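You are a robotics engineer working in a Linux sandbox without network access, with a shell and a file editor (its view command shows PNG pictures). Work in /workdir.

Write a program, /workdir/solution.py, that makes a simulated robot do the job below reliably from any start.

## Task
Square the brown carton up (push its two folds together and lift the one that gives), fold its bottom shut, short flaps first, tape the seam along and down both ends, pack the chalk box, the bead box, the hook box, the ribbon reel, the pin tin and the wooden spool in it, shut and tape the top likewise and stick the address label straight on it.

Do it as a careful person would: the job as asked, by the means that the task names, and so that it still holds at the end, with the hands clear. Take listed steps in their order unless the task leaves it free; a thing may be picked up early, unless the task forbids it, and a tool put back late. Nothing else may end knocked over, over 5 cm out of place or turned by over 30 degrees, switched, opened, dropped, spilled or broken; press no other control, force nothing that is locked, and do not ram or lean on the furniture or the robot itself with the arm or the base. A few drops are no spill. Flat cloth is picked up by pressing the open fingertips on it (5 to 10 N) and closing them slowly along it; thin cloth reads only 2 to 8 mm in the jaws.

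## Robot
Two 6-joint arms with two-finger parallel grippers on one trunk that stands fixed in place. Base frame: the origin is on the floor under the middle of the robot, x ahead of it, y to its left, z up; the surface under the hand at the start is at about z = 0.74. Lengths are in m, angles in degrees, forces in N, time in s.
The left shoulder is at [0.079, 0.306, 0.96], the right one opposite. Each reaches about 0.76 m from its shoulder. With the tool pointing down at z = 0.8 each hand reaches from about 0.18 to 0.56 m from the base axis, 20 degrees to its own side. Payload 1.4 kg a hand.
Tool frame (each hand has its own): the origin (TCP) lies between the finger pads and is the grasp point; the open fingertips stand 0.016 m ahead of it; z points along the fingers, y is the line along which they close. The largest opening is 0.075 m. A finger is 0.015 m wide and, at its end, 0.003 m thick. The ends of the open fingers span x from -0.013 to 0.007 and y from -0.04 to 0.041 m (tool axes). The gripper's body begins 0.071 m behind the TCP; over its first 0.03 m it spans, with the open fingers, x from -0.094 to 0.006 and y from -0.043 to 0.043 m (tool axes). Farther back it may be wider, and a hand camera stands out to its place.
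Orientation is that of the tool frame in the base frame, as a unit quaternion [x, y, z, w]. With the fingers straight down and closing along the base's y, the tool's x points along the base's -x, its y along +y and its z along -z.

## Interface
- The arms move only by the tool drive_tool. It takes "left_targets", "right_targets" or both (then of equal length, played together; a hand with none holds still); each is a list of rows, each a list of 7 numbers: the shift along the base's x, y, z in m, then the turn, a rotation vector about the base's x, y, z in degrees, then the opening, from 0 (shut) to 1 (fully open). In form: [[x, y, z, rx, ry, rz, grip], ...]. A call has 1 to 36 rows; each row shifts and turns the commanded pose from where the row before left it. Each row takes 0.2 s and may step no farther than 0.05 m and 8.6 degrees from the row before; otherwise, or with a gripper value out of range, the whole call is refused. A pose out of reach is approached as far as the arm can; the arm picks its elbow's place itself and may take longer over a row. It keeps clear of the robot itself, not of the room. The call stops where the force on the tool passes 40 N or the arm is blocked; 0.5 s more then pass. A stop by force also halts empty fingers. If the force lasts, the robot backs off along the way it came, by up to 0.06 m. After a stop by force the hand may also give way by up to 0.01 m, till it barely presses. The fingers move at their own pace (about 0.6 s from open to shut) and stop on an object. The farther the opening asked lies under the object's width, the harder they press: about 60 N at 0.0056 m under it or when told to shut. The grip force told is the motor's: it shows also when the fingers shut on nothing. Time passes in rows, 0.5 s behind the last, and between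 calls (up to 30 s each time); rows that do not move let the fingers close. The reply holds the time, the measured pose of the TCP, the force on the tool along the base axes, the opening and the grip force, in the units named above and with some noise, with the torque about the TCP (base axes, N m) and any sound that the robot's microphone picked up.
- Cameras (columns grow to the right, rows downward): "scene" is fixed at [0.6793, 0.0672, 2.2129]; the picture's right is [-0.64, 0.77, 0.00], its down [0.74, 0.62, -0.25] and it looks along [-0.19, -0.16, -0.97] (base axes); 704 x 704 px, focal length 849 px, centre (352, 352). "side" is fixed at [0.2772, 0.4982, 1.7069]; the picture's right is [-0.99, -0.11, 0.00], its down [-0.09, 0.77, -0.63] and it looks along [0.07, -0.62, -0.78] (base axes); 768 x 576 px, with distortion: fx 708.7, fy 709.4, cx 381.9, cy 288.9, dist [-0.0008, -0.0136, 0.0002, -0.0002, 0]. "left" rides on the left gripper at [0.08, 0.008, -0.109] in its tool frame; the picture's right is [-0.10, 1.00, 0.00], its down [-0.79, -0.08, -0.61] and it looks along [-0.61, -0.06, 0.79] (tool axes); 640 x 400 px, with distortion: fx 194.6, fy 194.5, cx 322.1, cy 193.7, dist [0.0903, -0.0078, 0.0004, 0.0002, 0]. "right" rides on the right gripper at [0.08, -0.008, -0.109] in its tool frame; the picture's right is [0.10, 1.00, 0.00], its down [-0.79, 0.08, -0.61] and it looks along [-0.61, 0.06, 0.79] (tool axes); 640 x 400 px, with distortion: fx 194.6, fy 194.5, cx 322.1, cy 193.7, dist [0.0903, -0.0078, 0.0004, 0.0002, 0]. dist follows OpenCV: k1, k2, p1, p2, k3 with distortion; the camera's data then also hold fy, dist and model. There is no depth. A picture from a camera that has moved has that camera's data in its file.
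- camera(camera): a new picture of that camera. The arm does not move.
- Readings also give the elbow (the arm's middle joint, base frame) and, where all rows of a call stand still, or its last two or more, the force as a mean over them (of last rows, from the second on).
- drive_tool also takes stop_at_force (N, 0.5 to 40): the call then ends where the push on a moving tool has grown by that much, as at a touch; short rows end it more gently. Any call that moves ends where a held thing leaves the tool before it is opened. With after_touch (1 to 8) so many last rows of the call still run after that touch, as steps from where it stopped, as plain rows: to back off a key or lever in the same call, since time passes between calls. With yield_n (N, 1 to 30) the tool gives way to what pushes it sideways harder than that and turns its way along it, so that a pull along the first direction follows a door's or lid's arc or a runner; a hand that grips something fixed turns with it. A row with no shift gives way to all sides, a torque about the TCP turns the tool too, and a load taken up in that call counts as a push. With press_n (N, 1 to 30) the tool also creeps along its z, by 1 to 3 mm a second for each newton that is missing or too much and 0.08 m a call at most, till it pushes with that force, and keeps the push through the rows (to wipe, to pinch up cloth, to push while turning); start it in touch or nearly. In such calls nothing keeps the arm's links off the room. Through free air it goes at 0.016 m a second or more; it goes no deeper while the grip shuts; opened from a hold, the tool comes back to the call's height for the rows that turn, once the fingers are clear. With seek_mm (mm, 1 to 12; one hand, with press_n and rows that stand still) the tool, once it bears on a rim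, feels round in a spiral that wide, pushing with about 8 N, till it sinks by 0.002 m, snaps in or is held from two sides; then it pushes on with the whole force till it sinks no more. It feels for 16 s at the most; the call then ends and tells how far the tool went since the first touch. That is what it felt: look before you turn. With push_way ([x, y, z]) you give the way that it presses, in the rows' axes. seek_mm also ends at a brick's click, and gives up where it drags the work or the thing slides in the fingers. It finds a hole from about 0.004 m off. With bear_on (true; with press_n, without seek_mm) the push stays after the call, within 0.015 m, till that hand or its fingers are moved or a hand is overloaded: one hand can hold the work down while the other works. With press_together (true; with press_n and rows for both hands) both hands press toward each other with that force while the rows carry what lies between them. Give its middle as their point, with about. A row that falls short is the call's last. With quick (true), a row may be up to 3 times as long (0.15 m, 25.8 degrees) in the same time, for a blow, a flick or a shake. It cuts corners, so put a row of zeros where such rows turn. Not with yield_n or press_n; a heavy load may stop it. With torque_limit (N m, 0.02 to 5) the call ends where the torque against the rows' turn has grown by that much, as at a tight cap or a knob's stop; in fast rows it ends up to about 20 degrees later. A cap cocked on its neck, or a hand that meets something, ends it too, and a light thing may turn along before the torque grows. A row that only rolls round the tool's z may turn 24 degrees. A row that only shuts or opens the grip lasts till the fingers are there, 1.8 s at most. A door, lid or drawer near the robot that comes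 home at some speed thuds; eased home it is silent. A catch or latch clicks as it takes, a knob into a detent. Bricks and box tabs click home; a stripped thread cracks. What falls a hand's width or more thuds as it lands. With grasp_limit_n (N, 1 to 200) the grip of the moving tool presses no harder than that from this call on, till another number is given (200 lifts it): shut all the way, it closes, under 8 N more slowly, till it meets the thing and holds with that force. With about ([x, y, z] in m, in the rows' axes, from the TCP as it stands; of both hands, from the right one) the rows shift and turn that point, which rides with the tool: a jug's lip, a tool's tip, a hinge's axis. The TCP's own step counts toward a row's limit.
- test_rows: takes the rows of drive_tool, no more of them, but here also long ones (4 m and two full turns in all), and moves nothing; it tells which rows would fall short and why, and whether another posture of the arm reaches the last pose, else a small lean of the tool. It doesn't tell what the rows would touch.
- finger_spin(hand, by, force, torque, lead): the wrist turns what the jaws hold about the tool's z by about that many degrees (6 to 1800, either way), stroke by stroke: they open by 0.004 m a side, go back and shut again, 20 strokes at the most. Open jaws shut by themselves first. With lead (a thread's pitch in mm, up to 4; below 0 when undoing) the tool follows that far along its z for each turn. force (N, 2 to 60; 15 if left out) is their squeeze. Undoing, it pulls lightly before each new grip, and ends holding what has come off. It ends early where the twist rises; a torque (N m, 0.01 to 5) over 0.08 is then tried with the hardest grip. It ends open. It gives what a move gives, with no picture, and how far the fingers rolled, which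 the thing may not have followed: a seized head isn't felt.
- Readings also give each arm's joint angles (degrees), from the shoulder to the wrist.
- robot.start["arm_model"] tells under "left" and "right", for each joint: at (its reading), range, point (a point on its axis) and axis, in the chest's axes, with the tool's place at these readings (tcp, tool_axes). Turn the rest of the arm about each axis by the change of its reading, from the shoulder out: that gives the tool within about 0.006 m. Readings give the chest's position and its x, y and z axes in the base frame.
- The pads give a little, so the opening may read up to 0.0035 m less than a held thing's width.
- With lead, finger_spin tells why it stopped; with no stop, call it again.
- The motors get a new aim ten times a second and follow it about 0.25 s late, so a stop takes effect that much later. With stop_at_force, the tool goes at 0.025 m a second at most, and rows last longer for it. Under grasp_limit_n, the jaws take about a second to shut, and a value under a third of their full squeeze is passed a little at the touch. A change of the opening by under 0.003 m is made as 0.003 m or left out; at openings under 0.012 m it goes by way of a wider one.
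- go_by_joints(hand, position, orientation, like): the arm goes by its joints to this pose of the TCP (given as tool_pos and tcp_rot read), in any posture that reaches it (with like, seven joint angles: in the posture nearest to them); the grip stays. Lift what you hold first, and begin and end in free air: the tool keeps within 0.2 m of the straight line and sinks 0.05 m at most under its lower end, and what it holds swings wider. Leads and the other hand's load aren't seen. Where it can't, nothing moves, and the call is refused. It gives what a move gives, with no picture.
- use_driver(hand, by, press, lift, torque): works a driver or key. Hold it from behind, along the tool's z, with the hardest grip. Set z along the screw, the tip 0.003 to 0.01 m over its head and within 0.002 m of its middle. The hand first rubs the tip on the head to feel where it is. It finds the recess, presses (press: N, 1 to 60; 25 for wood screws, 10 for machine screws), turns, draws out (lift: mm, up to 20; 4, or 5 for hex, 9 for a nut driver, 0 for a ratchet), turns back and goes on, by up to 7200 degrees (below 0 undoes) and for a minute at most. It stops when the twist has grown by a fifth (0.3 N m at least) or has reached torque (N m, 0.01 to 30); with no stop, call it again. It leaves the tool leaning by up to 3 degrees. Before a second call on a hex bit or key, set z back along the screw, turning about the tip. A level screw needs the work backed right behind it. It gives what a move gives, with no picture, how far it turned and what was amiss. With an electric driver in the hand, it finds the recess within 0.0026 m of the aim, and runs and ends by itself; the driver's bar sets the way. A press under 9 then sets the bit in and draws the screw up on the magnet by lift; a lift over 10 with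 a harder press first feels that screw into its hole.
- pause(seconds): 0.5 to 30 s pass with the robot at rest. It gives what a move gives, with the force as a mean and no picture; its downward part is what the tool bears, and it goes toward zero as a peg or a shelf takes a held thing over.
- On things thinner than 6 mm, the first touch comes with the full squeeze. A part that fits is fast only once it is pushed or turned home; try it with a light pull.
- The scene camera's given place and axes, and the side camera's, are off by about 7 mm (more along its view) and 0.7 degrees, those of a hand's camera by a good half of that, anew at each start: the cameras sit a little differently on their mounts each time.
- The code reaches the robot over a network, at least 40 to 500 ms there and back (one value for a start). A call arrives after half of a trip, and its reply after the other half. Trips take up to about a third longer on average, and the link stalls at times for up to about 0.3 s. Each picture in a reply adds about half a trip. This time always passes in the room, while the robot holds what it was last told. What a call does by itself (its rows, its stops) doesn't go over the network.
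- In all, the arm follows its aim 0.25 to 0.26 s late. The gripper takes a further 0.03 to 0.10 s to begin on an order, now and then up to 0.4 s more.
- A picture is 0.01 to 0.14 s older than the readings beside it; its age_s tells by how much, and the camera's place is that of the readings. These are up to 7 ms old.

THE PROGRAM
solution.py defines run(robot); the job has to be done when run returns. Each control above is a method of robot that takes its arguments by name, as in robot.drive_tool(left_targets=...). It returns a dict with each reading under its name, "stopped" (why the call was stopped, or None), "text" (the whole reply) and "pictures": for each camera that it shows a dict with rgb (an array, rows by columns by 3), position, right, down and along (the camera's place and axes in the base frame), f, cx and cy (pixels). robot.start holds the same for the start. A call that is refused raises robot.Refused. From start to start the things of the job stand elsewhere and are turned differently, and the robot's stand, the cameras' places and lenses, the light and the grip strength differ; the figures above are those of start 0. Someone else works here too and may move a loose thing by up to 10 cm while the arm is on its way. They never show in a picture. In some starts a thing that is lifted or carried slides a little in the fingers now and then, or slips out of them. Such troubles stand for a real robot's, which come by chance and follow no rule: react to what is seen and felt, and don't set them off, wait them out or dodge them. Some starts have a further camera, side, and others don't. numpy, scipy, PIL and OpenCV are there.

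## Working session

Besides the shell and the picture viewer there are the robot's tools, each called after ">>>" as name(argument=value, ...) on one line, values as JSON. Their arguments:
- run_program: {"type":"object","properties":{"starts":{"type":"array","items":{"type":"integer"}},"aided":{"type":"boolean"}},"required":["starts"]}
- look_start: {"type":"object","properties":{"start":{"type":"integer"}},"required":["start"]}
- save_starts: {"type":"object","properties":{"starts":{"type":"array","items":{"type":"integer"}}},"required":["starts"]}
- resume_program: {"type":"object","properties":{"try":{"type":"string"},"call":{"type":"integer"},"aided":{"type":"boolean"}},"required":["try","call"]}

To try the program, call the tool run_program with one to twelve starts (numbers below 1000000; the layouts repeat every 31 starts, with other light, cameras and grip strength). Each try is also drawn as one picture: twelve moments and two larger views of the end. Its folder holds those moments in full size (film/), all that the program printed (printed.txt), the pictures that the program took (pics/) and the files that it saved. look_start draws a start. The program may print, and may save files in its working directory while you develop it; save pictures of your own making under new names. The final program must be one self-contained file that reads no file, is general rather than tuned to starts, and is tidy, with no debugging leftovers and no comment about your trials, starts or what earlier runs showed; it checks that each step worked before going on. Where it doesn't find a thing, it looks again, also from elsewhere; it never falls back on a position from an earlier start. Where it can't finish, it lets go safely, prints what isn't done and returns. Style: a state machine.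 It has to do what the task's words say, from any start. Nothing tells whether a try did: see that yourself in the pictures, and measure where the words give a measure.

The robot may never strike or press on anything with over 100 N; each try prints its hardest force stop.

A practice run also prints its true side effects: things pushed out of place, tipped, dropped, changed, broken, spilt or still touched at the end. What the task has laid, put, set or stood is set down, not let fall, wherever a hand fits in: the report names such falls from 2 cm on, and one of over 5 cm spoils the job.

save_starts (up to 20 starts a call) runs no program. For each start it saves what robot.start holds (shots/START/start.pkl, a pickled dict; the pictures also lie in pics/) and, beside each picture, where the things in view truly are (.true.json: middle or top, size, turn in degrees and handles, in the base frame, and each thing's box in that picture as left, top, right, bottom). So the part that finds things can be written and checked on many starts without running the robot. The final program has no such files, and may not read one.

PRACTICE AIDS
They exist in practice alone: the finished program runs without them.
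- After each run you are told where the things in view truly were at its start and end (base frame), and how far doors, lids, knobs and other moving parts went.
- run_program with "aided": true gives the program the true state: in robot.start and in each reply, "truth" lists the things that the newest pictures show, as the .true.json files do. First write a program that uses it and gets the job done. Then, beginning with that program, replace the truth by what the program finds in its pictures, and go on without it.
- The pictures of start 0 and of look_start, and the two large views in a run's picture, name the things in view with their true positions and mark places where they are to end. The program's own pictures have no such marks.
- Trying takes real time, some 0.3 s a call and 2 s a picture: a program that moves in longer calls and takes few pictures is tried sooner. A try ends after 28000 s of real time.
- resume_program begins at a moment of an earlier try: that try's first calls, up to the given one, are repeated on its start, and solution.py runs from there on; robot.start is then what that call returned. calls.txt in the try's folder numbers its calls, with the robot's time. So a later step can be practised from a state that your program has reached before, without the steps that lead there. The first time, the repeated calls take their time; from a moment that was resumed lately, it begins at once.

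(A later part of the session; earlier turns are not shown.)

```bash
cd /workdir && wc -l src/*.py && cat src/plan.py
```

```text
   114 src/body.py
    77 src/calib.py
    74 src/carton.py
    33 src/dev.py
   109 src/dev0.py
    90 src/eyes.py
   214 src/find.py
    91 src/harness.py
   318 src/job.py
   174 src/job1.py
   254 src/job2.py
   109 src/job3.py
   113 src/job4.py
    86 src/job5.py
   231 src/kin.py
   246 src/motion.py
   672 src/plan.py
    61 src/room.py
   265 src/vision.py
  3331 total
from room import *


# ---------------------------------------------------------------- poses for the work on the carton

def lying_flat(middle, yaw):
    e = heading(yaw)
    return Carton(frame(vec(*middle[:2], TABLE + BOARD) - WIDTH / 2 * e, np.column_stack([e, UP, cross(e, UP)])), 2)


def upright(middle, yaw, sealed, **flaps):
    z = TABLE + RIM['N'] + (BOARD if sealed else FLAP)
    return Carton(frame(vec(*middle[:2], z) - WIDTH / 2 * heading(yaw + 90), rz(yaw)), 90, flaps, sealed)


def near_foot(C):
    return vec(*(C.T[:3, 3] - BOARD * C.f)[:2], TABLE)


def tilted(C, angle):
    """A standing carton, tipped toward the robot over its near lower edge."""
    return C.but(about(near_foot(C), turn(C.e, angle)) @ C.T)


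def rolled_up(C):
    """The standing carton that would become this lying one if it were tipped over."""
    standing_here = upright(C.middle, C.yaw, C.sealed).but(skew=C.skew)
    return standing_here.but(shifted(standing_here.T, (C.T - tilted(standing_here, 90).T)[:3, 3] * (1, 1, 0)))


def free_room(C, room, blocks):
    """How many millimetres the carton stays clear of the blocks and of the table's front edge."""
    P = C.points()
    return 1000 * min(distances(P, blocks).min() - 0.008, room.inland(P) - 0.005)


def pin_pose(C, R, along):
    return tipped(C.T[:3, 3] + along * C.e + (RIM['L'] + FLAP) * C.w, R)


def fold_pose(C, R, depth, angle):
    return tipped(C.T[:3, 3] + LENGTH / 2 * C.e + depth * C.w + WIDTH * C.but(skew=angle).g, R)


def plan_squaring(C, blocks):
    """How the left hand pins the lower layer and how the right one lifts the right fold."""
    pins = [(axes(-UP - ahead * C.w + aside * C.e, -C.w), along)
            for ahead, aside, along in variants((0.72, 0.58, 0.45), (0.3, 0.6, 0.9), (0.02, -0.01, -0.04))]
    lifters = [(pointing(C.yaw + 180 + az, dip, roll), depth)
               for az, dip, roll, depth in variants((-10, -35, 15), (63, 55, 72), (90, -90), (0.035, -0.02))]
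    shapes = {a: blocks + C.but(skew=a).blocks() for a in (135, 2, 90, 60)}

    def plan_pin(lifter):
        return best(pins, lambda pin: (comfort({'left': pin_pose(C, *pin), 'right': fold_pose(C, *lifter, a)}, 0, shapes[a]) for a in shapes), 12)

    def margins(lifter):
        yield most
        for a, out in ((2, 0), (90, 0), (135, 0), (2, 0.018)):
            yield comfort({'right': shifted(fold_pose(C, *lifter, a), out * C.e)}, 0, shapes[a]) + 300 * out
        yield plan_pin(lifter)[0]

    most = best(pins, lambda pin: (comfort({'left': pin_pose(C, *pin)}, 0, shapes[a]) for a in shapes), 12)[0]
    if most < 0:
        return most, None
    margin, lifter = best(lifters, margins, 12)
    return margin, (plan_pin(lifter)[1], lifter)


def folds(C, depth, out=0.011):
    """Points beside the flat carton's two folds, one for each hand."""
    left = C.T[:3, 3] - (LENGTH / 2 + out) * C.e + depth * C.w
    return {'left': left, 'right': left + (LENGTH + WIDTH + 2 * out) * C.e}


ROLLS = (-90, -45, 0, 45, 90)
BITING = [(45, 30, -30), (45, 30, 0), (0, 10, -90), (15, 10, -90), (30, 25, 0), (55, 30, -15), (45, 40, -15), (30, 50, -15),
          (0, 50, 0), (0, 50, -45), (0, 50, -90)]


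def clamping(points, hand, option):
    """One of two hands whose shut fingertips hold the carton between them at a pair of points."""
    swing, dip, roll = option
    return tipped(points[hand], pointing(azimuth(points[other(hand)] - points[hand]) + SIDE[hand] * swing, dip, SIDE[hand] * roll))


def plan_clamp(stations, options, enough=15.0):
    """For each hand, how it points while the carton is taken through stations: pairs of points and the blocks there."""
    plans = {}
    for hand in HANDS:
        def margins(option):
            for points, blocks in stations:
                yield comfort({h: clamping(points, h, o) for h, o in (plans | {hand: option}).items()}, 0, blocks)

        margin, plans[hand] = best(options, margins, enough)
    return margin, plans


def plan_slide(C, goal, blocks):
    def plan(depth):
        return plan_clamp([(folds(c, depth), blocks) for c in (C, goal)], variants((10, 30, -10, 45), (55, 65, 45, 75, 35), ROLLS))

    margin, depth = best((0, 0.04, -0.04, 0.06, 0.08, -0.08, 0.105), lambda d: [plan(d)[0]], 10)
    return margin, (plan(depth)[1], depth)


def squaring_margins(C, room, blocks):
    yield 1000 * min(distances(C.but(skew=a).points(), blocks).min() for a in (135, 2)) + 3
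    yield 1000 * room.inland(pin_pose(C, np.eye(3), 0)[:3, 3]) - 30
    yield plan_squaring(C, blocks)[0]


def squaring_place(C, room, blocks):
    """The nearest place where the flat carton can be squared up, even if it ends a little turned."""
    def margins(spot):
        yield from squaring_margins(lying_flat(*spot), room, blocks)
        yield plan_squaring(lying_flat(spot[0], spot[1] + 3), blocks)[0] + 4

    middle = C.T[:3, 3] + WIDTH / 2 * C.e
    yaws = sorted([C.yaw, -110, -102, -94, -86], key=lambda yaw: abs(yaw - C.yaw))
    margin, spot = best_spot(places(*middle[:2], yaws), margins, 10)
    return margin, lying_flat(*spot)


def on_far_flap(C, dip, roll, above=0.0):
    """The hand with its jaws round the edge of the far flap, or with their middle that much above it."""
    R = pointing(C.yaw + 90, dip, roll)
    edge = C.hinge('F')[0] + FLAP * turn(C.e, C.flaps['F']) @ C.w + BOARD / 2 * C.f
    return frame(edge + 0.011 * R[:, 2] + above * cross(C.e, R[:, 2]), R)


def raising(C, end, dip, roll, height):
    """Carton and hand on the way from lying or standing to standing elsewhere, held by the far flap from the third step on.

    The flap of a lying carton first rests on the lower jaw."""
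    if C.w[2] < 0.5:
        start, steps = rolled_up(C), [(0, 90, 0, 0.008), (0, 78, 0, 0.015), (0, 62, 0, 0.008), (0.15, 50, 0.7 * height, 0), (0.6, 38, height, 0)]
    else:
        start, steps = C, [(0, 0, 0, 0)] * 3 + [(0, 14, 0, 0), (0, 26, height, 0)]
    poses = []
    for share, tilt, lift, above in steps + [(1, 26, height, 0), (1, 14, 0.002, 0), (1, 7, 0, 0)]:
        c = tilted(start.but(blend(start.T, end.T, share)), tilt)
        c = c.but(shifted(c.T, lift * UP), **C.flaps)
        poses.append((c, on_far_flap(c, float(np.clip(94 - tilt, dip, 79 if poses else 69)), roll, above)))
    return poses


def before_shearing(goal):
    """Where an open carton is first set down, as squaring it draws it to the left."""
    return goal.but(shifted(goal.T, (0 if goal.sealed else 0.018) * goal.e))


def set_down(leaning, roll):
    return on_far_flap(tilted(leaning, -6), 71 if leaning.sealed else 78, roll)


def plan_raising(C, end, blocks):
    def margins(option):
        steps = raising(C, end, *option)
        for T in (backed(steps[0][1], 0.035), backed(set_down(steps[-1][0], option[1]), 0.036)):
            yield comfort({'right': T}, 0.04, blocks) + 4
        for c, T in steps[::-1]:
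            yield comfort({'right': T}, 0, blocks)
        for c, T in steps[3:-1]:
            yield 1000 * distances(c.points(), blocks).min()

    return best(variants((30, 37, 44), (-90, 90), (0.02, 0.06)), margins, 8)


SWING_HEIGHT, PIVOT, HANDLE = 0.09, (-0.058, -0.032), (0.0, 0.03)


def ends(C, place, out=0.0, lift=0.0):
    """The points of the two end walls at a place across the carton and up from its middle."""
    return {h: C.middle + place[0] * C.g + (place[1] + lift) * UP - SIDE[h] * (END + out) * C.e for h in HANDS}


def plan_carry(C, goal, blocks):
    stations = [(ends(c, HANDLE, out), blocks + [c.solid()]) for c in (C, goal) for out in (0, 0.02)]
    return plan_clamp(stations, variants((10, 35, 55, 70, 85), (55, 45, 65, 75), ROLLS))


def swung(C, angle):
    return C.but(shifted(about(ends(C, PIVOT)['left'], turn(C.e, -angle)) @ C.T, SWING_HEIGHT * UP))


def turned_over(C):
    """The lying carton that a standing one swings into. Its open end is now the one that is worked on."""
    T = swung(C, 90).T @ frame(WIDTH * heading(C.skew), rx(180))
    return Carton(shifted(T, (TABLE + BOARD - T[2, 3]) * UP - 0.05 * C.f), 180 - C.skew, sealed=True)


def plan_swing(C, blocks, tried=()):
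    around = blocks + [Block(frame(C.middle, rz(C.yaw)), (END, 0.17, 0.2), True)]
    stations = [(ends(C, PIVOT, *place), around) for place in ((0, 0), (0, SWING_HEIGHT), (0.02, 0))]
    return plan_clamp(stations, [option for option in BITING if option not in tried], 8)


def bent(C, k, T, angle):
    """Where a hand that holds a flap comes to be when the flap is bent inward by an angle."""
    p, n, _ = C.hinge(k)
    return about(p, turn(cross(UP, n), angle)) @ T


BEND, PRESS, DEPTH = {'L': 48, 'R': 48, 'N': 88, 'F': 88}, 128, 0.034


def flap_hold(C, k, hand, lean, along, s):
    """The hand on an upright flap: from above near its middle, from the side near its end."""
    p, n, t = C.hinge(k)
    if along < 0.09:
        return frame(p + 0.063 * UP - BOARD / 2 * n + along * t, axes(turn(n, lean) @ -UP, s * n))
    return frame(p + 0.06 * UP - BOARD / 2 * n - along * SIDE[hand] * t, axes(heading(azimuth(SIDE[hand] * t), lean), s * n))


def plan_bend(C, k, angle, blocks, goal=None):
    """A hand and its hold on a flap, with which it can draw the carton to the goal and bend the flap."""
    goal = goal or C
    here, there = (blocks + c.blocks(without=k) for c in (C, goal))
    if k in 'LR' or angle < 0:
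        holds = variants(HANDS[::-1], (0, 15, -15, 30, -30, 45, -45), (0, -0.025, 0.025), (1, -1))
    else:
        holds = [(hand, *hold) for hand in HANDS for hold in variants((20, 10, 30, 0, 40), [0.098], (1, -1))]

    def margins(hold):
        first, last, left = (bent(c, k, flap_hold(c, k, *hold), a) for c, a in ((C, C.flaps[k]), (goal, angle), (goal, 0.55 * angle)))
        for pose, around in ((last, there), (backed(first, 0.045), here), (first, here), (backed(left, 0.04), there)):
            yield comfort({hold[0]: pose}, 0.03, around)

    return best(holds, margins)


def pressing(C, hand, option, angle):
    """The pose with the fingertips on a short flap at an angle, the point that they touch and the way that they push."""
    swing, dip, roll = option
    p, n, _ = C.hinge('L' if hand == 'left' else 'R')
    c, s = cos_sin(angle)
    point, push = p + 0.06 * (c * UP + s * n), c * n - s * UP
    R = pointing(azimuth(n) + SIDE[hand] * swing, dip - 10 * ramp(-angle, -PRESS, -85), SIDE[hand] * roll)
    return tipped(point - (BOARD + 0.003) * push, R), point, push


def plan_press(C, blocks):
    """For each hand, how it points while it presses its short flap down."""
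    shapes = {a: blocks + C.but(L=a, R=a).blocks() for a in (PRESS, 30, 90)}
    options = variants((0, 15, 30, -15, 45), (55, 62, 70), (0, 20, -20, 40, -40))
    plans = {}
    for hand in HANDS:
        def margins(option):
            for a in shapes:
                yield comfort({h: pressing(C, h, o, a)[0] for h, o in (plans | {hand: option}).items()}, 0, shapes[a])

        margin, plans[hand] = best(options, margins)
    return margin, plans


def astride(C, k, option, opening, depth):
    """The hand with one jaw on the outside of an end wall and its fingertips at a depth under the crease."""
    _, dip, along, roll = option
    p, n, t = C.hinge(k)
    return tipped(p + (opening / 2 - BOARD) * n + along * t - depth * UP, pointing(azimuth(t), dip, roll))


def plan_squeeze(C, k, blocks):
    around = blocks + C.but(L=90, R=90).blocks(without=k)

    def margins(option):
        for opening, depth in ((0.07, -0.05), (0.056, DEPTH), (0.014, DEPTH)):
            yield comfort({option[0]: astride(C, k, option, opening, depth)}, opening, around)

    return best(variants(HANDS[::-1], (84, 78, 90, 96), (-0.03, -0.045, -0.015), [0]), margins, 6)


# ---------------------------------------------------------------- poses for the work with the tape gun

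ROLLER, ROLLER_RADIUS, GUN_MIDDLE, GUN_WEIGHT = vec(0.232, -0.035, 0), 0.014, vec(0.112, 0.01, 0), 3.7
GUN_BALLS = np.array([[u, v, 0, r] for u, v, r in [
    (-0.04, 0, 0.022), (-0.015, 0, 0.022), (0.01, 0, 0.022), (0.06, 0.005, 0.028), (0.1, 0.025, 0.035),
    (0.127, 0.05, 0.035), (0.127, 0, 0.035), (0.152, 0.025, 0.035), (0.19, -0.015, 0.03), (0.228, -0.03, 0.03)]])
PLAIN_HOLDS = [frame((0.05, 0, 0), pointing(0, dip)) for dip in (70, 60)]
WORK_HOLD = frame((0.04, 0, 0), pointing(0, 65, 180))


def gun_load(hold):
    return np.column_stack([apply(inv(hold), GUN_BALLS[:, :3]), GUN_BALLS[:, 3]])


def lying_gun(place, yaw):
    return frame((*place[:2], TABLE + 0.029), rz(yaw))


def over_gun(G, hold):
    """The pose above a lying gun from which the hand's camera sees all of it."""
    return backed(G @ frame((0.1 * max(hold[0, 0], 0), 0, 0)) @ hold, 0.1)


def gun_margins(G, hold, blocks):
    for T in (G @ hold, backed(G @ hold, 0.07), over_gun(G, hold)):
        yield comfort({'right': T}, 0.05, blocks)


def plan_plain_hold(lies, blocks):
    """The hold with which the gun can be taken from one place to another."""
    return best(PLAIN_HOLDS, lambda hold: (margin for G in lies for margin in gun_margins(G, hold, blocks)), 8)


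def gun_gap(G, blocks):
    return 1000 * (distances(apply(G, GUN_BALLS[:, :3]), blocks) - GUN_BALLS[:, 3]).min()


def gun_room(G, room, blocks):
    return min(gun_gap(G, blocks) - 10, 1000 * room.inland(apply(G, GUN_BALLS[3:, :3])) - 20)


def gun_aside(seen, C, room, blocks):
    """Where the gun can be put so that it leaves more room beside the flat carton."""
    def margins(spot):
        G = lying_gun(*spot)
        yield min(gun_room(G, room, blocks), gun_gap(G, C.blocks()) / 7)
        yield plan_plain_hold([G, lying_gun(seen.place, seen.yaw)], blocks)[0]

    margin, spot = best(places(*seen.place[:2], seen.yaw + vec(0, -10, -20, 10)), margins, 10)
    return margin, lying_gun(*spot)


def gun_rest(home, room, blocks):
    """Where the gun can lie so that it can be taken with either hold: near its home or else left of the carton."""
    def margins(spot):
        G = lying_gun(*spot)
        yield gun_room(G, room, blocks)
        yield from gun_margins(G, WORK_HOLD, blocks)
        yield plan_plain_hold([G], blocks)[0] + 2

    margin, spot = best_spot(places(home.place[0] - 0.02, home.place[1] + 0.02, (30, 38, 46, 54, 62, 70)), margins, 10)
    if margin < 6:
        margin, spot = best([spot] + places(0.42, 0.02, (-30, -38, -22, -46, -54)), margins)
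    return margin, lying_gun(*spot)


def working_gun(C, along, up, slope):
    """The gun with its roller over the seam and its handle rising toward the left at a slope."""
    c, s = cos_sin(slope)
    u, v = c * C.e - s * UP, s * C.e + c * UP
    return frame(C.top + along * C.e + up * UP, np.column_stack([u, v, cross(u, v)])) @ frame(-ROLLER)


PALM_SIDE = vec(-0.044, 0.043, -0.075)


def paddle_pose(C, option):
    swing, dip = option
    return frame(C.top - 0.05 * C.e, pointing(C.yaw + swing, dip, -90)) @ frame(-PALM_SIDE)


def steady_pose(C, option):
    swing, dip, roll = option
    return tipped(C.top - 0.075 * C.e + 0.058 * C.f, pointing(C.yaw + swing, dip, roll))


def plan_holder(C, blocks, pose, options, gun_places):
    """How the left hand holds the carton down while the gun works at some places."""
    guns = [working_gun(C, *place) @ WORK_HOLD for place in gun_places]
    load, around = gun_load(WORK_HOLD)[:-2], blocks + [C.solid()]

    def margins(option):
        T = shifted(pose(C, option), 0.02 * UP)
        yield comfort({'left': T}, 0, around)
        for gun in guns:
            yield comfort({'left': T, 'right': gun}, 0, blocks, load)

    return best(options, margins)


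def plan_paddle(C, blocks):
    return plan_holder(C, blocks, paddle_pose, variants((0, -8, 8), (10, 14)), [(0.16, -0.06, 88), (0.06, 0.014, 88)])


def plan_steady(C, blocks):
    return plan_holder(C, blocks, steady_pose, variants((-48, -38, -58), (18, 26), (-30, -50, -10)),
                       [(-0.13, -0.055, 38), (-0.15, -0.055, 55), (-0.11, 0.014, 45), (-0.04, 0.014, 60)])


# ---------------------------------------------------------------- poses for packing

FLOOR = TABLE + 0.008

# A slot is a place along and across the carton, from its middle, and a height over its floor.
SLOTS = {'chalk box': (0.047, 0.035, 0), 'bead box': (-0.004, 0.035, 0), 'hook box': (-0.055, 0.035, 0),
         'ribbon reel': (-0.04, -0.02, 0), 'pin tin': (0.045, -0.02, 0), 'wooden spool': (0.002, -0.034, 0)}
TIPPING = 77


def column(slot):
    """Whether a slot is in the left end of the carton (-1), its middle (0) or its right end (1)."""
    return round(slot[0] / 0.05)


def crosswise(slot):
    """How the jaws are turned against an item that goes into a slot."""
    return 0 if column(slot) else 90


def girth(kind, yaw):
    """How wide an item is between jaws that are turned by a yaw from its own."""
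    return SIZES[kind][int(abs(wrap(yaw, 180)) < 45)]


def gape(kind, yaw):
    """How far the jaws open to take an item that they are turned against by a yaw."""
    c, s = cos_sin(abs(wrap(yaw, 90)) if STENCILS[kind].period else 0)
    return (girth(kind, yaw) + 0.018 * s) / c + 0.018


def on_item(kind, place, yaw, lean, offset=0.0, tilt=0.0, middle=0.0):
    """The hand on an item on the table. It leans away from its camera's side, and its grip is off the middle the same way.

    It holds the item near its top, or at the height of its middle if that is given."""
    R, height = rz(yaw) @ rx(tilt) @ pointing(0, 90 + lean), SIZES[kind][2]
    if middle:
        return backed(frame(vec(*place[:2], TABLE + middle), R), 0.011)
    lowest = min((R @ (x, y, TIP[2]))[2] for x in (-0.008, 0.008) for y in (-0.032, 0.032))
    return frame(vec(*place[:2], TABLE + max(0.004 - lowest, min(height - 0.014, height / 2 + 0.007))) + offset * heading(yaw), R)


def in_slot(C, name, slot, flip, lean, offset, tilt):
    """The hand that sets an item on its near or far edge in a slot."""
    place = vec(*C.middle[:2], FLOOR) + slot @ np.array([C.e, C.g, UP])
    edge = place - math.copysign(girth(name, crosswise(slot)) / 2, tilt) * C.f
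    return about(edge, turn(C.e, tilt)) @ shifted(on_item(name, place, C.yaw + flip, lean, offset), (place[2] - TABLE) * UP)


def plan_slot(C, name, slot):
    walls, opening, boxy = C.blocks(), girth(name, crosswise(slot)) + 0.008, name in BOXES and column(slot)

    def margins(option):
        T = in_slot(C, name, *option)
        yield comfort({'right': T}, opening, walls) + 5
        yield comfort({'right': shifted(T, 0.19 * UP)}, opening, walls)

    flips = [180 * (column(slot) > 0)] if column(slot) else [0, 180]
    tilts = range(6, 30, 3) if slot[1] > 0.015 else range(6, -16, -3)
    return best(variants([slot], flips, range(0, 34, 2), (0, 0.005, 0.01) if boxy else [0], tilts), margins)


def slot_blocks(name, slot):
    return item_blocks(name, slot, crosswise(slot), slot[2])


def headroom(along):
    """How high an item may reach there without keeping a short flap from being creased."""
    return float(np.clip(0.092 - math.sqrt(max(FLAP ** 2 - (LENGTH / 2 - abs(along)) ** 2, 0)), 0.029, 0.085))


def free_slots(name, contents):
    """The slots that an item can go into, the best first. The contents are blocks round the middle of the carton."""
    packed = [block for blocks in contents.values() for block in blocks]
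    reserved = [slot_blocks(n, SLOTS[n]) for n in ITEMS if n not in (name, *contents)]

    def height(P, gap):
        return max([2 * b.half[2] for b in packed if distances(P, [b]).min() < gap], default=0.0)

    def footprint(slot):
        return np.vstack([apply(b.T, SHELL[SHELL[:, 2] == 0] * b.half * share) * (1, 1, 0) + (TABLE + 0.01) * UP
                          for b in slot_blocks(name, slot) for share in (0.5, 1)])

    if not height(footprint(SLOTS[name]), -0.0045):
        return [SLOTS[name]]
    slots = []
    for x, y in itertools.product(np.arange(-5, 6) * 0.01, np.arange(-5, 6) * 0.007):
        P, middle = footprint((x, y, 0)), vec(x, y, TABLE + 0.01)
        fingers = middle + np.outer((1, -1), (0, girth(name, crosswise((x, y))) / 2, 0))
        up = max(height(P, 0.002), height(fingers, 0.009))
        if up + ITEMS[name][2] <= headroom(np.abs(P[:, 0]).max()):
            cost = math.dist((x, y), SLOTS[name][:2]) + 0.03 * sum(distances(P, blocks).min() < 0 for blocks in reserved)
            slots.append((cost + 6 * up + 0.3 * (height(middle[None], -0.009) < up), (x, y, up)))
    return [slot for _, slot in sorted(slots)[:15]]


def grip_margins(hand, T, opening, blocks):
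    return (comfort({hand: pose}, opening, blocks) for pose in (T, over_item(T)))


def over_item(T):
    return shifted(backed(T, 0.03), 0.05 * UP)


def plan_grip(hand, seen, quarter, slant, blocks):
    """The best take of an item with a given hand and slant; quarter is that of the jaws on a box.

    A take is the hand, its yaw against the item's and its slant."""
    if STENCILS[seen.kind].period:
        yaws = quarter + vec(0, 180)
    else:
        yaws = azimuth(seen.place - arm_base(hand)) - seen.yaw + vec(*sorted(range(-105, 106, 15), key=abs))
    return best([(hand, yaw, slant) for yaw in yaws], lambda take: grip_margins(hand, taking(seen, take), gape(seen.kind, quarter), blocks))


def taking(seen, take):
    return on_item(seen.kind, seen.place, seen.yaw + take[1], *take[2])


def plan_take(seen, blocks):
    """The plainest take of an item by either hand."""
    def margins(take):
        hand, yaw, slant = take
        opening = gape(seen.kind, yaw)
        cost = 0.15 * abs(slant[2]) + 300 * (opening - gape(seen.kind, 0))
        yield 3000 * (OPEN + 0.006 - opening)
        for margin in grip_margins(hand, taking(seen, take), opening, blocks):
            yield min(margin, 12 + 0.1 * margin - cost)

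    most = min(28, 750 * SIZES[seen.kind][2])
    options = variants(HANDS, (0, 180, 90, -90), (0, 15, -15, 28, -28, 45), (0, -15, 15, -30, 30, -42, -50), (0, 0.5, -0.5, 1, -1))
    options = [(hand, quarter + askew, (lean, 0, share * most, 0)) for hand, quarter, askew, lean, share in options]
    for step in (7, 5, 3, 2):
        hand, yaw, (lean, _, tilt, _) = best(options, margins, 12)[1]
        options = [(hand, yaw + a, (lean + b, 0, np.clip(tilt + c, -most, most), 0)) for a, b, c in variants(*[(0, step, -step)] * 3)]
    return best(options, margins, 12)


def plan_tipping(seen, blocks):
    """A take of an item on its side or end from which the hand can swing over to lay it flat."""
    quarter, slants = 90 * seen.kind.endswith('side'), [(lean, 0, 0, SIZES[seen.kind][2] / 2) for lean in (36, -42, 30)]
    return max((plan_grip(hand, seen, quarter, slant, blocks) for hand in HANDS for slant in slants), key=lambda plan: plan[0])


def tipped_flat(name, take):
    """What the take of a tipped item has become once it lies flat."""
    hand, yaw, (lean, *_) = take
    return hand, yaw, (lean - math.copysign(TIPPING, lean), 0, 0, ITEMS[name][2] / 2 + 0.006)


def plan_put(kind, take, wanted, room, blocks):
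    """Where the hand that has taken an item puts it, if possible so that it lies as wanted, and the hand's pose there."""
    hand, yaw, (lean, offset, tilt, middle) = take
    quarter, slant = yaw - wrap(yaw, 90), (lean, offset, tilt / 2, middle)

    def margins(spot):
        yield 1000 * (min(distances(spot.place[None], blocks)[0], room.inland(spot.place) - 0.01) - STENCILS[kind].radius - 0.002)
        yield max(wanted(spot)[0] - 4, 2) if wanted else 20
        yield plan_grip(hand, spot, quarter, slant, blocks)[0]

    spots = places(0.37, 0.04, range(0, 180, 20) if STENCILS[kind].period else [0])
    margin, spot = best((Sighting(kind, vec(*p, TABLE + 0.01), turned) for p, turned in spots), margins, 12)
    return margin, (spot, taking(spot, plan_grip(hand, spot, quarter, slant, blocks)[1]))


def plan_packing(C, name, contents, blocks):
    """How an item goes into the carton, and a function that plans the right hand's take of it where it is seen."""
    slot = best(free_slots(name, contents) or [SLOTS[name]], lambda slot: [plan_slot(C, name, slot)[0]], 2)[1]
    way_in = plan_slot(C, name, slot)[1]
    return way_in, lambda seen: plan_grip('right', seen, crosswise(slot), (*way_in[2:4], 0, 0), blocks)


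def packing_margins(C, blocks):
    for k in 'LR':
        yield plan_squeeze(C, k, blocks)[0] + 5
    yield plan_slot(C, 'pin tin', SLOTS['pin tin'])[0] + 6
    yield from short_flap_margins(C, blocks)


# ---------------------------------------------------------------- poses for the label; its x runs away from the held end

def on_feeder(seen):
    return frame(seen.place, rz(seen.yaw + 90))


def label_place(C):
    return frame(C.top - 0.031 * C.f, rz(C.yaw))


def label_hold(swing, dip, side):
    return frame(vec(-0.048, 0, 0.006) - 0.006 * heading(swing), axes(heading(swing, dip), side * UP))


def between_pads(L, hold):
    """The frame in which the held end of the label lies flat between the pads; L is the level one."""
    return L @ about(vec(LABEL_HELD, 0, 0), turn(cross(UP, hold[:3, 2]), -math.degrees(math.asin(hold[2, 2]))))


def over_label(T):
    return shifted(backed(T, 0.04), 0.07 * UP)


def plan_label(seen, C, blocks):
    around = blocks + [C.solid()]

    def margins(option):
        take, lay = (L @ label_hold(*option) for L in (on_feeder(seen), label_place(C)))
        for T in (take, backed(take, 0.035), over_label(take), shifted(take, 0.12 * UP), shifted(lay, 0.04 * UP - 0.07 * C.e)):
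            yield comfort({'left': T}, 0.035, around)
        yield comfort({'left': shifted(lay, 0.005 * UP)}, 0, around) + 5

    return best(variants((0, -12, 12, -24, 24, -36, 36), (17, 24, 30), (1, -1)), margins, 8)


def dab(L, R, spot, up=0.0, force=0.0):
    point = apply(L, (*spot, up))
    return loaded('right', tipped(point, R), [(-force * UP, point)])


def plan_dab(C, left, blocks):
    """How the right hand points while it presses the label on, with the left one at a pose or away."""
    def margins(R):
        for x in (0.06, -0.05 if left is None else 0.02):
            poses = {'right': tipped(apply(label_place(C), (x, 0, 0)), R)} | ({} if left is None else {'left': shifted(left, 0.012 * UP)})
            yield comfort(poses, 0, blocks + [C.solid()])

    return best((pointing(C.yaw + swing, dip) for swing, dip in variants((95, 110, 80), (62, 70, 54))), margins)


# ---------------------------------------------------------------- places for the carton

def places(x, y, yaws):
    """Places round a preferred one, the nearest first."""
    steps = np.arange(-7, 8) * 0.02
    grid = sorted(itertools.product(steps, steps, range(len(yaws))), key=lambda p: math.hypot(p[0], p[1], 0.025 * p[2]))
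    return [((x + dx, y + dy), yaws[i]) for dx, dy, i in grid]


def best_spot(spots, margins, enough):
    """The best of the spots or, if none is good enough, of those close round that one."""
    (x, y), yaw = best(spots, margins, enough)[1]
    steps = variants(*[(0, 0.007, -0.007, 0.014, -0.014)] * 2, (0, 3, -3))
    return best([((x + dx, y + dy), yaw + turned) for dx, dy, turned in steps], margins, enough)


def best_place(spots, sealed, margins, room, blocks, enough=11.0):
    def all_margins(spot):
        C = upright(*spot, sealed)
        yield free_room(C, room, blocks)
        yield from margins(C, blocks)

    margin, spot = best_spot(spots, all_margins, enough)
    return margin, upright(*spot, sealed)


def short_flap_margins(C, blocks):
    for hand in HANDS:
        yield max(spare(hand, ik(hand, pressing(C, hand, (swing, 55, 0), PRESS)[0])) for swing in (0, 30))
    yield plan_press(C, blocks)[0]
    for k in 'LR':
        yield plan_squeeze(C, k, blocks)[0] + 5
        yield plan_bend(C, k, BEND[k], blocks)[0]


def swinging_margins(C, blocks, start, end):
    C = C.but(**SHUT)
    yield 1000 * min(distances(c.points(), blocks).min() for c in (swung(C, 30), swung(C, 60), turned_over(C))) - 10
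    yield plan_raising(turned_over(C), end, blocks)[0] + 4
    yield plan_swing(C, blocks)[0]
    yield plan_carry(start, C, blocks)[0] + 6


def taping_margins(C, blocks):
    for place in ((0.16, -0.06, 88), (-0.13, -0.055, 38)):
        yield comfort({'right': working_gun(C, *place) @ WORK_HOLD}, 0.02, blocks, gun_load(WORK_HOLD)[:-1])
    yield comfort({'left': paddle_pose(C, (0, 10))}, 0, blocks)
    yield plan_paddle(C, blocks)[0]
    yield plan_steady(C, blocks)[0]


def sealing_margins(C, blocks):
    yield from taping_margins(C, blocks)
    for k in 'FN':
        yield plan_bend(C.but(L=85, R=85, N=40 * (k == 'F')), k, BEND[k], blocks)[0] + 2


FOLDING_SPOTS = places(0.42, -0.17, (-78, -86, -70))
SEALING_SPOTS = places(0.475, -0.22, (-52, -57, -47, -62, -42))
SWINGING_SPOTS = places(0.5, -0.2, (-76, -84, -68))
PACKING_SPOTS = places(0.44, -0.22, (-72, -78, -66))
WORK_ZONE = standing((0.56, -0.25), 12, (0.52, 0.4, 0.05))
```

```bash
cd /workdir && cat src/kin.py src/body.py src/carton.py
```

```text
import collections
import copy
import functools
import itertools
import math

import cv2
import numpy as np
from scipy.spatial.transform import Rotation as Rot


# ---------------------------------------------------------------- poses and the arms' joints

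TABLE = 0.74
UP = np.array([0.0, 0.0, 1.0])
HANDS = ('left', 'right')
SIDE = {'left': 1.0, 'right': -1.0}
Q_LOW = np.array([-148.0, -88.0, 21.0, -88.0, -88.0, -118.0])
Q_HIGH = np.array([148.0, 118.0, 175.0, 88.0, 88.0, 118.0])
UPPER, FORE, WRIST, HAND, CRANK, STRETCH = 0.264, (0.245, 0.06), 0.074, 0.1663, 0.044, 0.5157
TOOL_IN_WRIST = np.array([[0.0, 0.0, 1.0], [0.0, 1.0, 0.0], [-1.0, 0.0, 0.0]])


class Trouble(Exception):
    """A step did not go as it should."""


def other(hand):
    return HANDS[1 - HANDS.index(hand)]


def vec(*a):
    return np.array(a, float)


def unit(v):
    v = np.asarray(v, float)
    return v / np.linalg.norm(v)


def cross(a, b):
    return np.array([a[1] * b[2] - a[2] * b[1], a[2] * b[0] - a[0] * b[2], a[0] * b[1] - a[1] * b[0]])


def cos_sin(a):
    return math.cos(math.radians(a)), math.sin(math.radians(a))


def heading(az, dip=0.0):
    """The direction with the given azimuth that points down by dip."""
    (c, s), (level, down) = cos_sin(az), cos_sin(dip)
    return np.array([c * level, s * level, -down])


def azimuth(v):
    return math.degrees(math.atan2(v[1], v[0]))


def rx(a):
    c, s = cos_sin(a)
    return np.array([[1, 0, 0], [0, c, -s], [0, s, c]])


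def ry(a):
    c, s = cos_sin(a)
    return np.array([[c, 0, s], [0, 1, 0], [-s, 0, c]])


def rz(a):
    c, s = cos_sin(a)
    return np.array([[c, -s, 0], [s, c, 0], [0, 0, 1]])


def spin(w):
    """The rotation for a rotation vector in degrees."""
    return cv2.Rodrigues(np.radians(np.asarray(w, float)))[0]


def turn(axis, angle):
    return spin(unit(axis) * angle)


def rotvec(R):
    w = vec(R[2, 1] - R[1, 2], R[0, 2] - R[2, 0], R[1, 0] - R[0, 1]) / 2
    s, c = math.sqrt(w @ w), (np.trace(R) - 1) / 2
    if c < -0.9:
        return np.degrees(Rot.from_matrix(R).as_rotvec())
    return w * math.degrees(math.atan2(s, c)) / max(s, 1e-12)


def wrap(a, period=360.0):
    return (a + period / 2) % period - period / 2


def frame(p=(0, 0, 0), R=None):
    T = np.eye(4)
    T[:3, 3] = p
    if R is not None:
        T[:3, :3] = R
    return T


def inv(T):
    return frame(-T[:3, :3].T @ T[:3, 3], T[:3, :3].T)


def apply(T, P):
    return np.asarray(P, float) @ T[:3, :3].T + T[:3, 3]


def shifted(T, d):
    return frame(T[:3, 3] + d, T[:3, :3])


def backed(T, distance):
    return shifted(T, -distance * T[:3, 2])


def about(p, R):
    """The motion that turns by R about the point p."""
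    return frame(p - R @ p, R)


def axes(z, y):
    """Tool orientation with its z along z and its y as near to y as may be."""
    z = unit(z)
    y = unit(np.asarray(y, float) - z * np.dot(y, z))
    return np.column_stack([cross(y, z), y, z])


def pointing(az, dip, roll=0.0):
    """Tool orientation that points along a heading; with no roll the fingers close level and the camera is below."""
    return rz(az) @ ry(90 + dip) @ rz(roll)


def blend(A, B, s):
    return frame(A[:3, 3] + s * (B[:3, 3] - A[:3, 3]), spin(s * rotvec(B[:3, :3] @ A[:3, :3].T)) @ A[:3, :3])


def gap(A, B):
    return np.linalg.norm(B[:3, 3] - A[:3, 3]), np.linalg.norm(rotvec(B[:3, :3] @ A[:3, :3].T))


# Where the arms stand by their readings; where they truly do and how far their joints are off, once that is measured.
READ_BASES = {hand: frame((0.06, 0.3 * SIDE[hand], 0.96)) for hand in HANDS}
BASES, OFFSETS = dict(READ_BASES), dict.fromkeys(HANDS, 0.0)


def arm_base(hand):
    return BASES[hand][:3, 3]


def chain(base, q):
    """Frames of shoulder, elbow, wrist pitch, wrist yaw and tool."""
    shoulder = base @ frame(R=rz(q[0])) @ frame((0.02, 0, 0), ry(q[1]))
    elbow = shoulder @ frame((0, 0, UPPER), ry(q[2] - 90))
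    pitch = elbow @ frame((FORE[0], 0, FORE[1]), ry(q[3]))
    yaw = pitch @ frame((WRIST, 0, 0), rz(q[4]))
    tool = yaw @ frame(R=rx(q[5])) @ frame((HAND, 0, -CRANK), TOOL_IN_WRIST)
    return shoulder, elbow, pitch, yaw, tool


def fk(hand, q):
    return chain(BASES[hand], q)[-1]


def solve(base, T):
    """Joint angles (elbow up) that take the tool to a pose or as near as may be, and by how much it falls short."""
    R = base[:3, :3].T @ T[:3, :3]
    w = (T[:3, 3] - base[:3, 3]) @ base[:3, :3] - HAND * R[:, 2] - CRANK * R[:, 0]
    q1 = azimuth(w)
    M = rz(-q1) @ R @ TOOL_IN_WRIST.T
    pitch = math.atan2(-M[2, 0], M[0, 0])
    q5, q6 = math.degrees(math.asin(max(-1.0, min(1.0, M[1, 0])))), math.degrees(math.atan2(-M[1, 2], M[1, 1]))
    r = math.hypot(w[0], w[1]) - 0.02 - WRIST * math.cos(pitch)
    z = w[2] + WRIST * math.sin(pitch)
    fore, far = math.hypot(*FORE), math.hypot(r, z)
    c = max(-1.0, (min(far, STRETCH) ** 2 - UPPER ** 2 - fore ** 2) / (2 * UPPER * fore))
    bend = math.acos(c)
    q2 = math.degrees(math.atan2(r, z) - math.atan2(fore * math.sin(bend), UPPER + fore * c))
    q3 = math.degrees(bend + math.atan2(FORE[1], FORE[0]))
    return vec(q1, q2, q3, wrap(math.degrees(pitch) - q2 - q3 + 90), q5, q6), far - STRETCH


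def ik(hand, T):
    """Joint angles for a tool pose, or None beyond the arm's length."""
    q, short = solve(BASES[hand], T)
    return None if short > 0 else q


def reach(hand, T):
    q, short = solve(BASES[hand], T)
    if short > 0.015:
        raise Trouble('a pose is out of the reach of the %s arm' % hand)
    return q


def wrist_radius(q):
    """How far the wrist stands out from the axis of the first joint."""
    (_, upper), (c, s), (hand, _) = cos_sin(q[1]), cos_sin(q[1] + q[2] - 90), cos_sin(q[1] + q[2] + q[3] - 90)
    return 0.02 + UPPER * upper + FORE[0] * c + FORE[1] * s + WRIST * hand


def spare(hand, q):
    """Degrees that the joints have to spare; negative where a pose is out of reach."""
    if q is None:
        return -90.0
    read = q - OFFSETS[hand]
    return float(min((read - Q_LOW).min(), (Q_HIGH - read).min(), q[2] - 26.0, 500 * (wrist_radius(q) - 0.07)))


def joint_axes(hand, q):
    """A point on the axis of each joint, and the axes."""
    shoulder, elbow, pitch, yaw, _ = chain(BASES[hand], q)
    points = [arm_base(hand)] + [T[:3, 3] for T in (shoulder, elbow, pitch, yaw, yaw)]
    return np.array(points), np.array([UP, shoulder[:3, 1], elbow[:3, 1], pitch[:3, 1], yaw[:3, 2], yaw[:3, 0]])


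GIVE_READ = 1 / vec(4.5, 4.5, 4.5, 0.28, 0.28, 0.21)
GIVE_UNREAD = vec(0.05, 0.05, 0.08, 0.5, 1.35, 0.3)


def loaded(hand, T, pushes, give=GIVE_READ + GIVE_UNREAD):
    """The command under which the soft joints hold the tool at T while it pushes with (force, point) pairs."""
    q = reach(hand, T)
    points, ways = joint_axes(hand, q)
    return fk(hand, q + give * sum((np.cross(p - points, f) * ways).sum(axis=1) for f, p in pushes))


def TRACE(*a):
    print('   ', *[np.round(x, 4) if isinstance(x, (float, np.ndarray)) else x for x in a])
from kin import *


# ---------------------------------------------------------------- room and clearances

class Block:
    """A box in the room, given by the frame of its middle and its half sizes. Fingers may touch it if it is work."""

    def __init__(self, T, half, work=False):
        self.T, self.half, self.work = T, np.asarray(half, float), work
        self.rows = np.column_stack([T[:3, :3].T, -T[:3, 3] @ T[:3, :3], self.half])


def distances(P, blocks):
    """How far each point is from the nearest block; negative inside of one."""
    if not blocks:
        return np.ones(len(P))
    rows = np.array([b.rows for b in blocks])
    d = np.abs(rows[:, :, :3] @ P.T + rows[:, :, 3:4]) - rows[:, :, 4:]
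    return (np.sqrt((np.maximum(d, 0) ** 2).sum(axis=1)) + np.minimum(d.max(axis=1), 0)).min(axis=0)


def standing(p, yaw, size):
    """A box of the given size that stands on the table at p."""
    return Block(frame((p[0], p[1], TABLE + size[2] / 2), rz(yaw)), np.asarray(size) / 2)


TRUNK = [Block(frame((-0.1, 0, 0.8)), (0.255, 0.47, 0.115)), Block(frame((-0.08, 0, 1.5)), (0.05, 0.04, 0.7))]
FINGER = np.array([[0.0, 0.0015, 0.012, 0.004], [-0.002, 0.002, 0.0, 0.005], [-0.004, 0.003, -0.016, 0.007],
                   [-0.004, 0.006, -0.036, 0.009], [-0.026, 0.005, -0.04, 0.009], [-0.007, 0.011, -0.06, 0.013],
                   [-0.034, 0.011, -0.06, 0.013], [-0.062, 0.008, -0.066, 0.011], [-0.087, 0.004, -0.073, 0.01]])
PALM = np.array([[x, y, -0.089, 0.021] for x in (-0.013, -0.044, -0.075) for y in (-0.025, 0.025)]
                + [[-0.044, 0, -0.118, 0.032], [-0.044, 0, -0.15, 0.033], [0.0, 0, -0.108, 0.01],
                   [0.03, 0, -0.113, 0.01], [0.055, 0, -0.118, 0.01], [0.089, 0, -0.126, 0.028]])
FINGERS = np.array([row * (1, s, 1, 1) for row in FINGER for s in (1, -1)])
TIP, TOUCHING, OPEN = vec(0, 0, 0.016), 12, 0.075


def tipped(p, R):
    """The tool pose that has the fingertips at p."""
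    return frame(p - R @ TIP, R)


def hand_balls(opening):
    """Balls (x, y, z, radius) that fill the hand; the first TOUCHING of them are the fingers."""
    return np.vstack([FINGERS + np.sign(FINGERS) * (0, opening / 2, 0, 0), PALM])


def arm_balls(hand, q, shape):
    """Balls of the hand's shape and of the arm's links in the base frame."""
    shoulder, elbow, pitch, yaw, tool = chain(BASES[hand], q)
    s, e, p = shoulder[:3, 3], elbow[:3, 3], pitch[:3, 3]
    bend = apply(elbow, (0.04, 0, FORE[1]))
    links = [(*yaw[:3, 3], 0.036), (*apply(yaw, (0, 0, 0.058)), 0.038), (*p, 0.043)]
    links += [(*(p + (bend - p) * t), r) for t, r in ((0.25, 0.042), (0.5, 0.044), (0.75, 0.058), (1.0, 0.07))]
    links += [(*e, 0.052)] + [(*(s + (e - s) * t), 0.04) for t in (0.75, 0.5, 0.25)] + [(*s, 0.058)]
    return np.vstack([np.column_stack([apply(tool, shape[:, :3]), shape[:, 3]]), links])


def room_gap(balls, blocks):
    """The least distance between the balls and the table or any of the blocks."""
    P, r = balls[:, :3], balls[:, 3]
    return (np.minimum(P[:, 2] - TABLE, distances(P, blocks)) - r).min()


def self_gap(hand, balls):
    """The least distance between an arm's outer part and the trunk or its own upper arm."""
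    as_read = balls[:-8, :3] + (READ_BASES[hand] - BASES[hand])[:3, 3]
    return min((distances(as_read, TRUNK) - balls[:-8, 3]).min() - 0.002, arms_gap(balls[:-9], balls[-3:]))


def arms_gap(a, b):
    d = np.linalg.norm(a[:, None, :3] - b[None, :, :3], axis=2)
    return (d - a[:, None, 3] - b[None, :, 3]).min()


def comfort(poses, opening=0.0, blocks=(), load=np.zeros((0, 4))):
    """How well poses of one or both hands can be taken: the least of the spare joint angles (degrees) and the gaps (mm).

    The fingers may touch the table and the work. The load is the right hand's."""
    joints = {hand: ik(hand, T) for hand, T in poses.items()}
    least = min(spare(hand, q) for hand, q in joints.items())
    if least < 0:
        return least - 30
    shape = hand_balls(opening)
    arms = [arm_balls(hand, q, shape if hand == 'left' else np.vstack([shape, load])) for hand, q in joints.items()]
    gaps = [min(self_gap(hand, balls) - 0.008, room_gap(balls[TOUCHING:], blocks)) for hand, balls in zip(joints, arms)]
    fingers = np.vstack([balls[:TOUCHING] for balls in arms])
    gaps.append(2 * (distances(fingers[:, :3], [b for b in blocks if not b.work]) - fingers[:, 3]).min())
    if len(arms) == 2:
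        gaps.append(arms_gap(*arms) - 0.018)
    return min(least, 1000 * min(gaps))


def best(options, margins, enough=15.0):
    """The option whose least margin is largest, with that margin; or the first one whose margins are all enough."""
    top = (-math.inf, None)
    for option in options:
        least = math.inf
        for margin in margins(option):
            least = min(least, margin)
            if least <= top[0] + 0.02:
                break
        else:
            top = (least, option)
            if least >= enough:
                break
    return top


def variants(*choices):
    """All combinations of the choices, those made of early ones first."""
    ranks = sorted(itertools.product(*[range(len(c)) for c in choices]), key=sum)
    return [tuple(c[i] for c, i in zip(choices, rank)) for rank in ranks]
from body import *


# ---------------------------------------------------------------- the carton's shape

LENGTH, WIDTH, BOARD, FLAP, SLOT = 0.22, 0.15, 0.0035, 0.075, 0.003
END = LENGTH / 2 + BOARD
SIDES = 'LRNF'
SHUT = dict.fromkeys(SIDES, 90.0)
RIM = {'L': 0.0475, 'R': 0.0475, 'N': 0.051, 'F': 0.051}
SPAN = {'L': WIDTH / 2, 'R': WIDTH / 2, 'N': LENGTH / 2, 'F': LENGTH / 2}
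SHELL = np.array([(x, y, z) for x in np.linspace(-1, 1, 9) for y in np.linspace(-1, 1, 7) for z in (0, 0.15, 0.4, 1)
                  if max(abs(x), abs(y)) == 1])


class Carton:
    """Pose and shape of the carton.

    Its frame sits in the middle of the near long wall: x runs along that wall to the right, y across
    to the far wall and z toward the end that is worked on. The sides are Left, Right, Near and Far.
    A flap's angle is 0 in line with its wall and 90 when shut. Sealed: the other end is shut."""

    def __init__(self, T, skew, flaps=None, sealed=False):
        self.T, self.skew, self.sealed = T, skew, sealed
        self.flaps = dict.fromkeys(SIDES, 0.0) | (flaps or {})
        self.e, self.f, self.w = T[:3, :3].T
        self.g = T[:3, :3] @ heading(skew)
        self.middle = T[:3, 3] + WIDTH / 2 * self.g
        self.yaw = azimuth(self.e)
        self.top = self.middle + (RIM['N'] + BOARD) * self.w

    def but(self, T=None, skew=None, **flaps):
        return Carton(self.T if T is None else T, self.skew if skew is None else skew, self.flaps | flaps, self.sealed)

    def nudged(self, d):
        """The carton after a shift (3), a turn about its middle (3) and changes of skew (1) and flaps (4)."""
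        T = shifted(about(self.middle, spin(d[3:6])) @ self.T, d[:3])
        return self.but(T, self.skew + d[6], **{k: self.flaps[k] + x for k, x in zip(SIDES, d[7:])})

    def hinge(self, k):
        """The middle of a flap's crease, the inward normal of its wall and the crease's direction."""
        if k in 'LR':
            s = 1 if k == 'R' else -1
            return self.middle + s * LENGTH / 2 * self.e + RIM[k] * self.w, s * cross(self.w, self.g), self.g
        s = 1 if k == 'F' else -1
        return self.middle + s * WIDTH / 2 * self.g + RIM[k] * self.w, -s * self.f, self.e

    def blocks(self, without=''):
        """The boards: for each side its flap at the working end, its wall and its other flap."""
        out = []
        for k in SIDES:
            p, n, t = self.hinge(k)
            for i, (root, way, angle, size) in enumerate([
                    (p, self.w, self.flaps[k], FLAP), (p, -self.w, 0, 2 * RIM[k]),
                    (p - 2 * RIM[k] * self.w, -self.w, 90 * self.sealed, FLAP)]):
                c, s = cos_sin(angle)
                along, outward = c * way + s * n, s * way - c * n
                T = frame(root + size / 2 * along + BOARD / 2 * outward, np.column_stack([t, along, outward]))
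                if i or k not in without:
                    out.append(Block(T, (SPAN[k] - (SLOT if i != 1 else 0), size / 2, BOARD / 2), True))
        return out

    def points(self):
        """Points all round the walls and the straight flaps."""
        along, across, up = SHELL.T
        low, high = (RIM['N'] + (BOARD if shut else FLAP) for shut in (self.sealed, min(self.flaps.values()) > 80))
        return (self.middle + np.outer(along * (LENGTH / 2 + BOARD), self.e) + np.outer(across * (WIDTH / 2 + BOARD), self.g)
                + np.outer(up * (low + high) - low, self.w))

    def solid(self):
        """One block round the squared carton without the flaps of its working end."""
        open_end = 0 if self.sealed else FLAP / 2
        half = vec(LENGTH / 2, WIDTH / 2, RIM['N'] + open_end) + BOARD
        return Block(frame(self.middle - open_end * self.w, self.T[:3, :3]), half, True)
```

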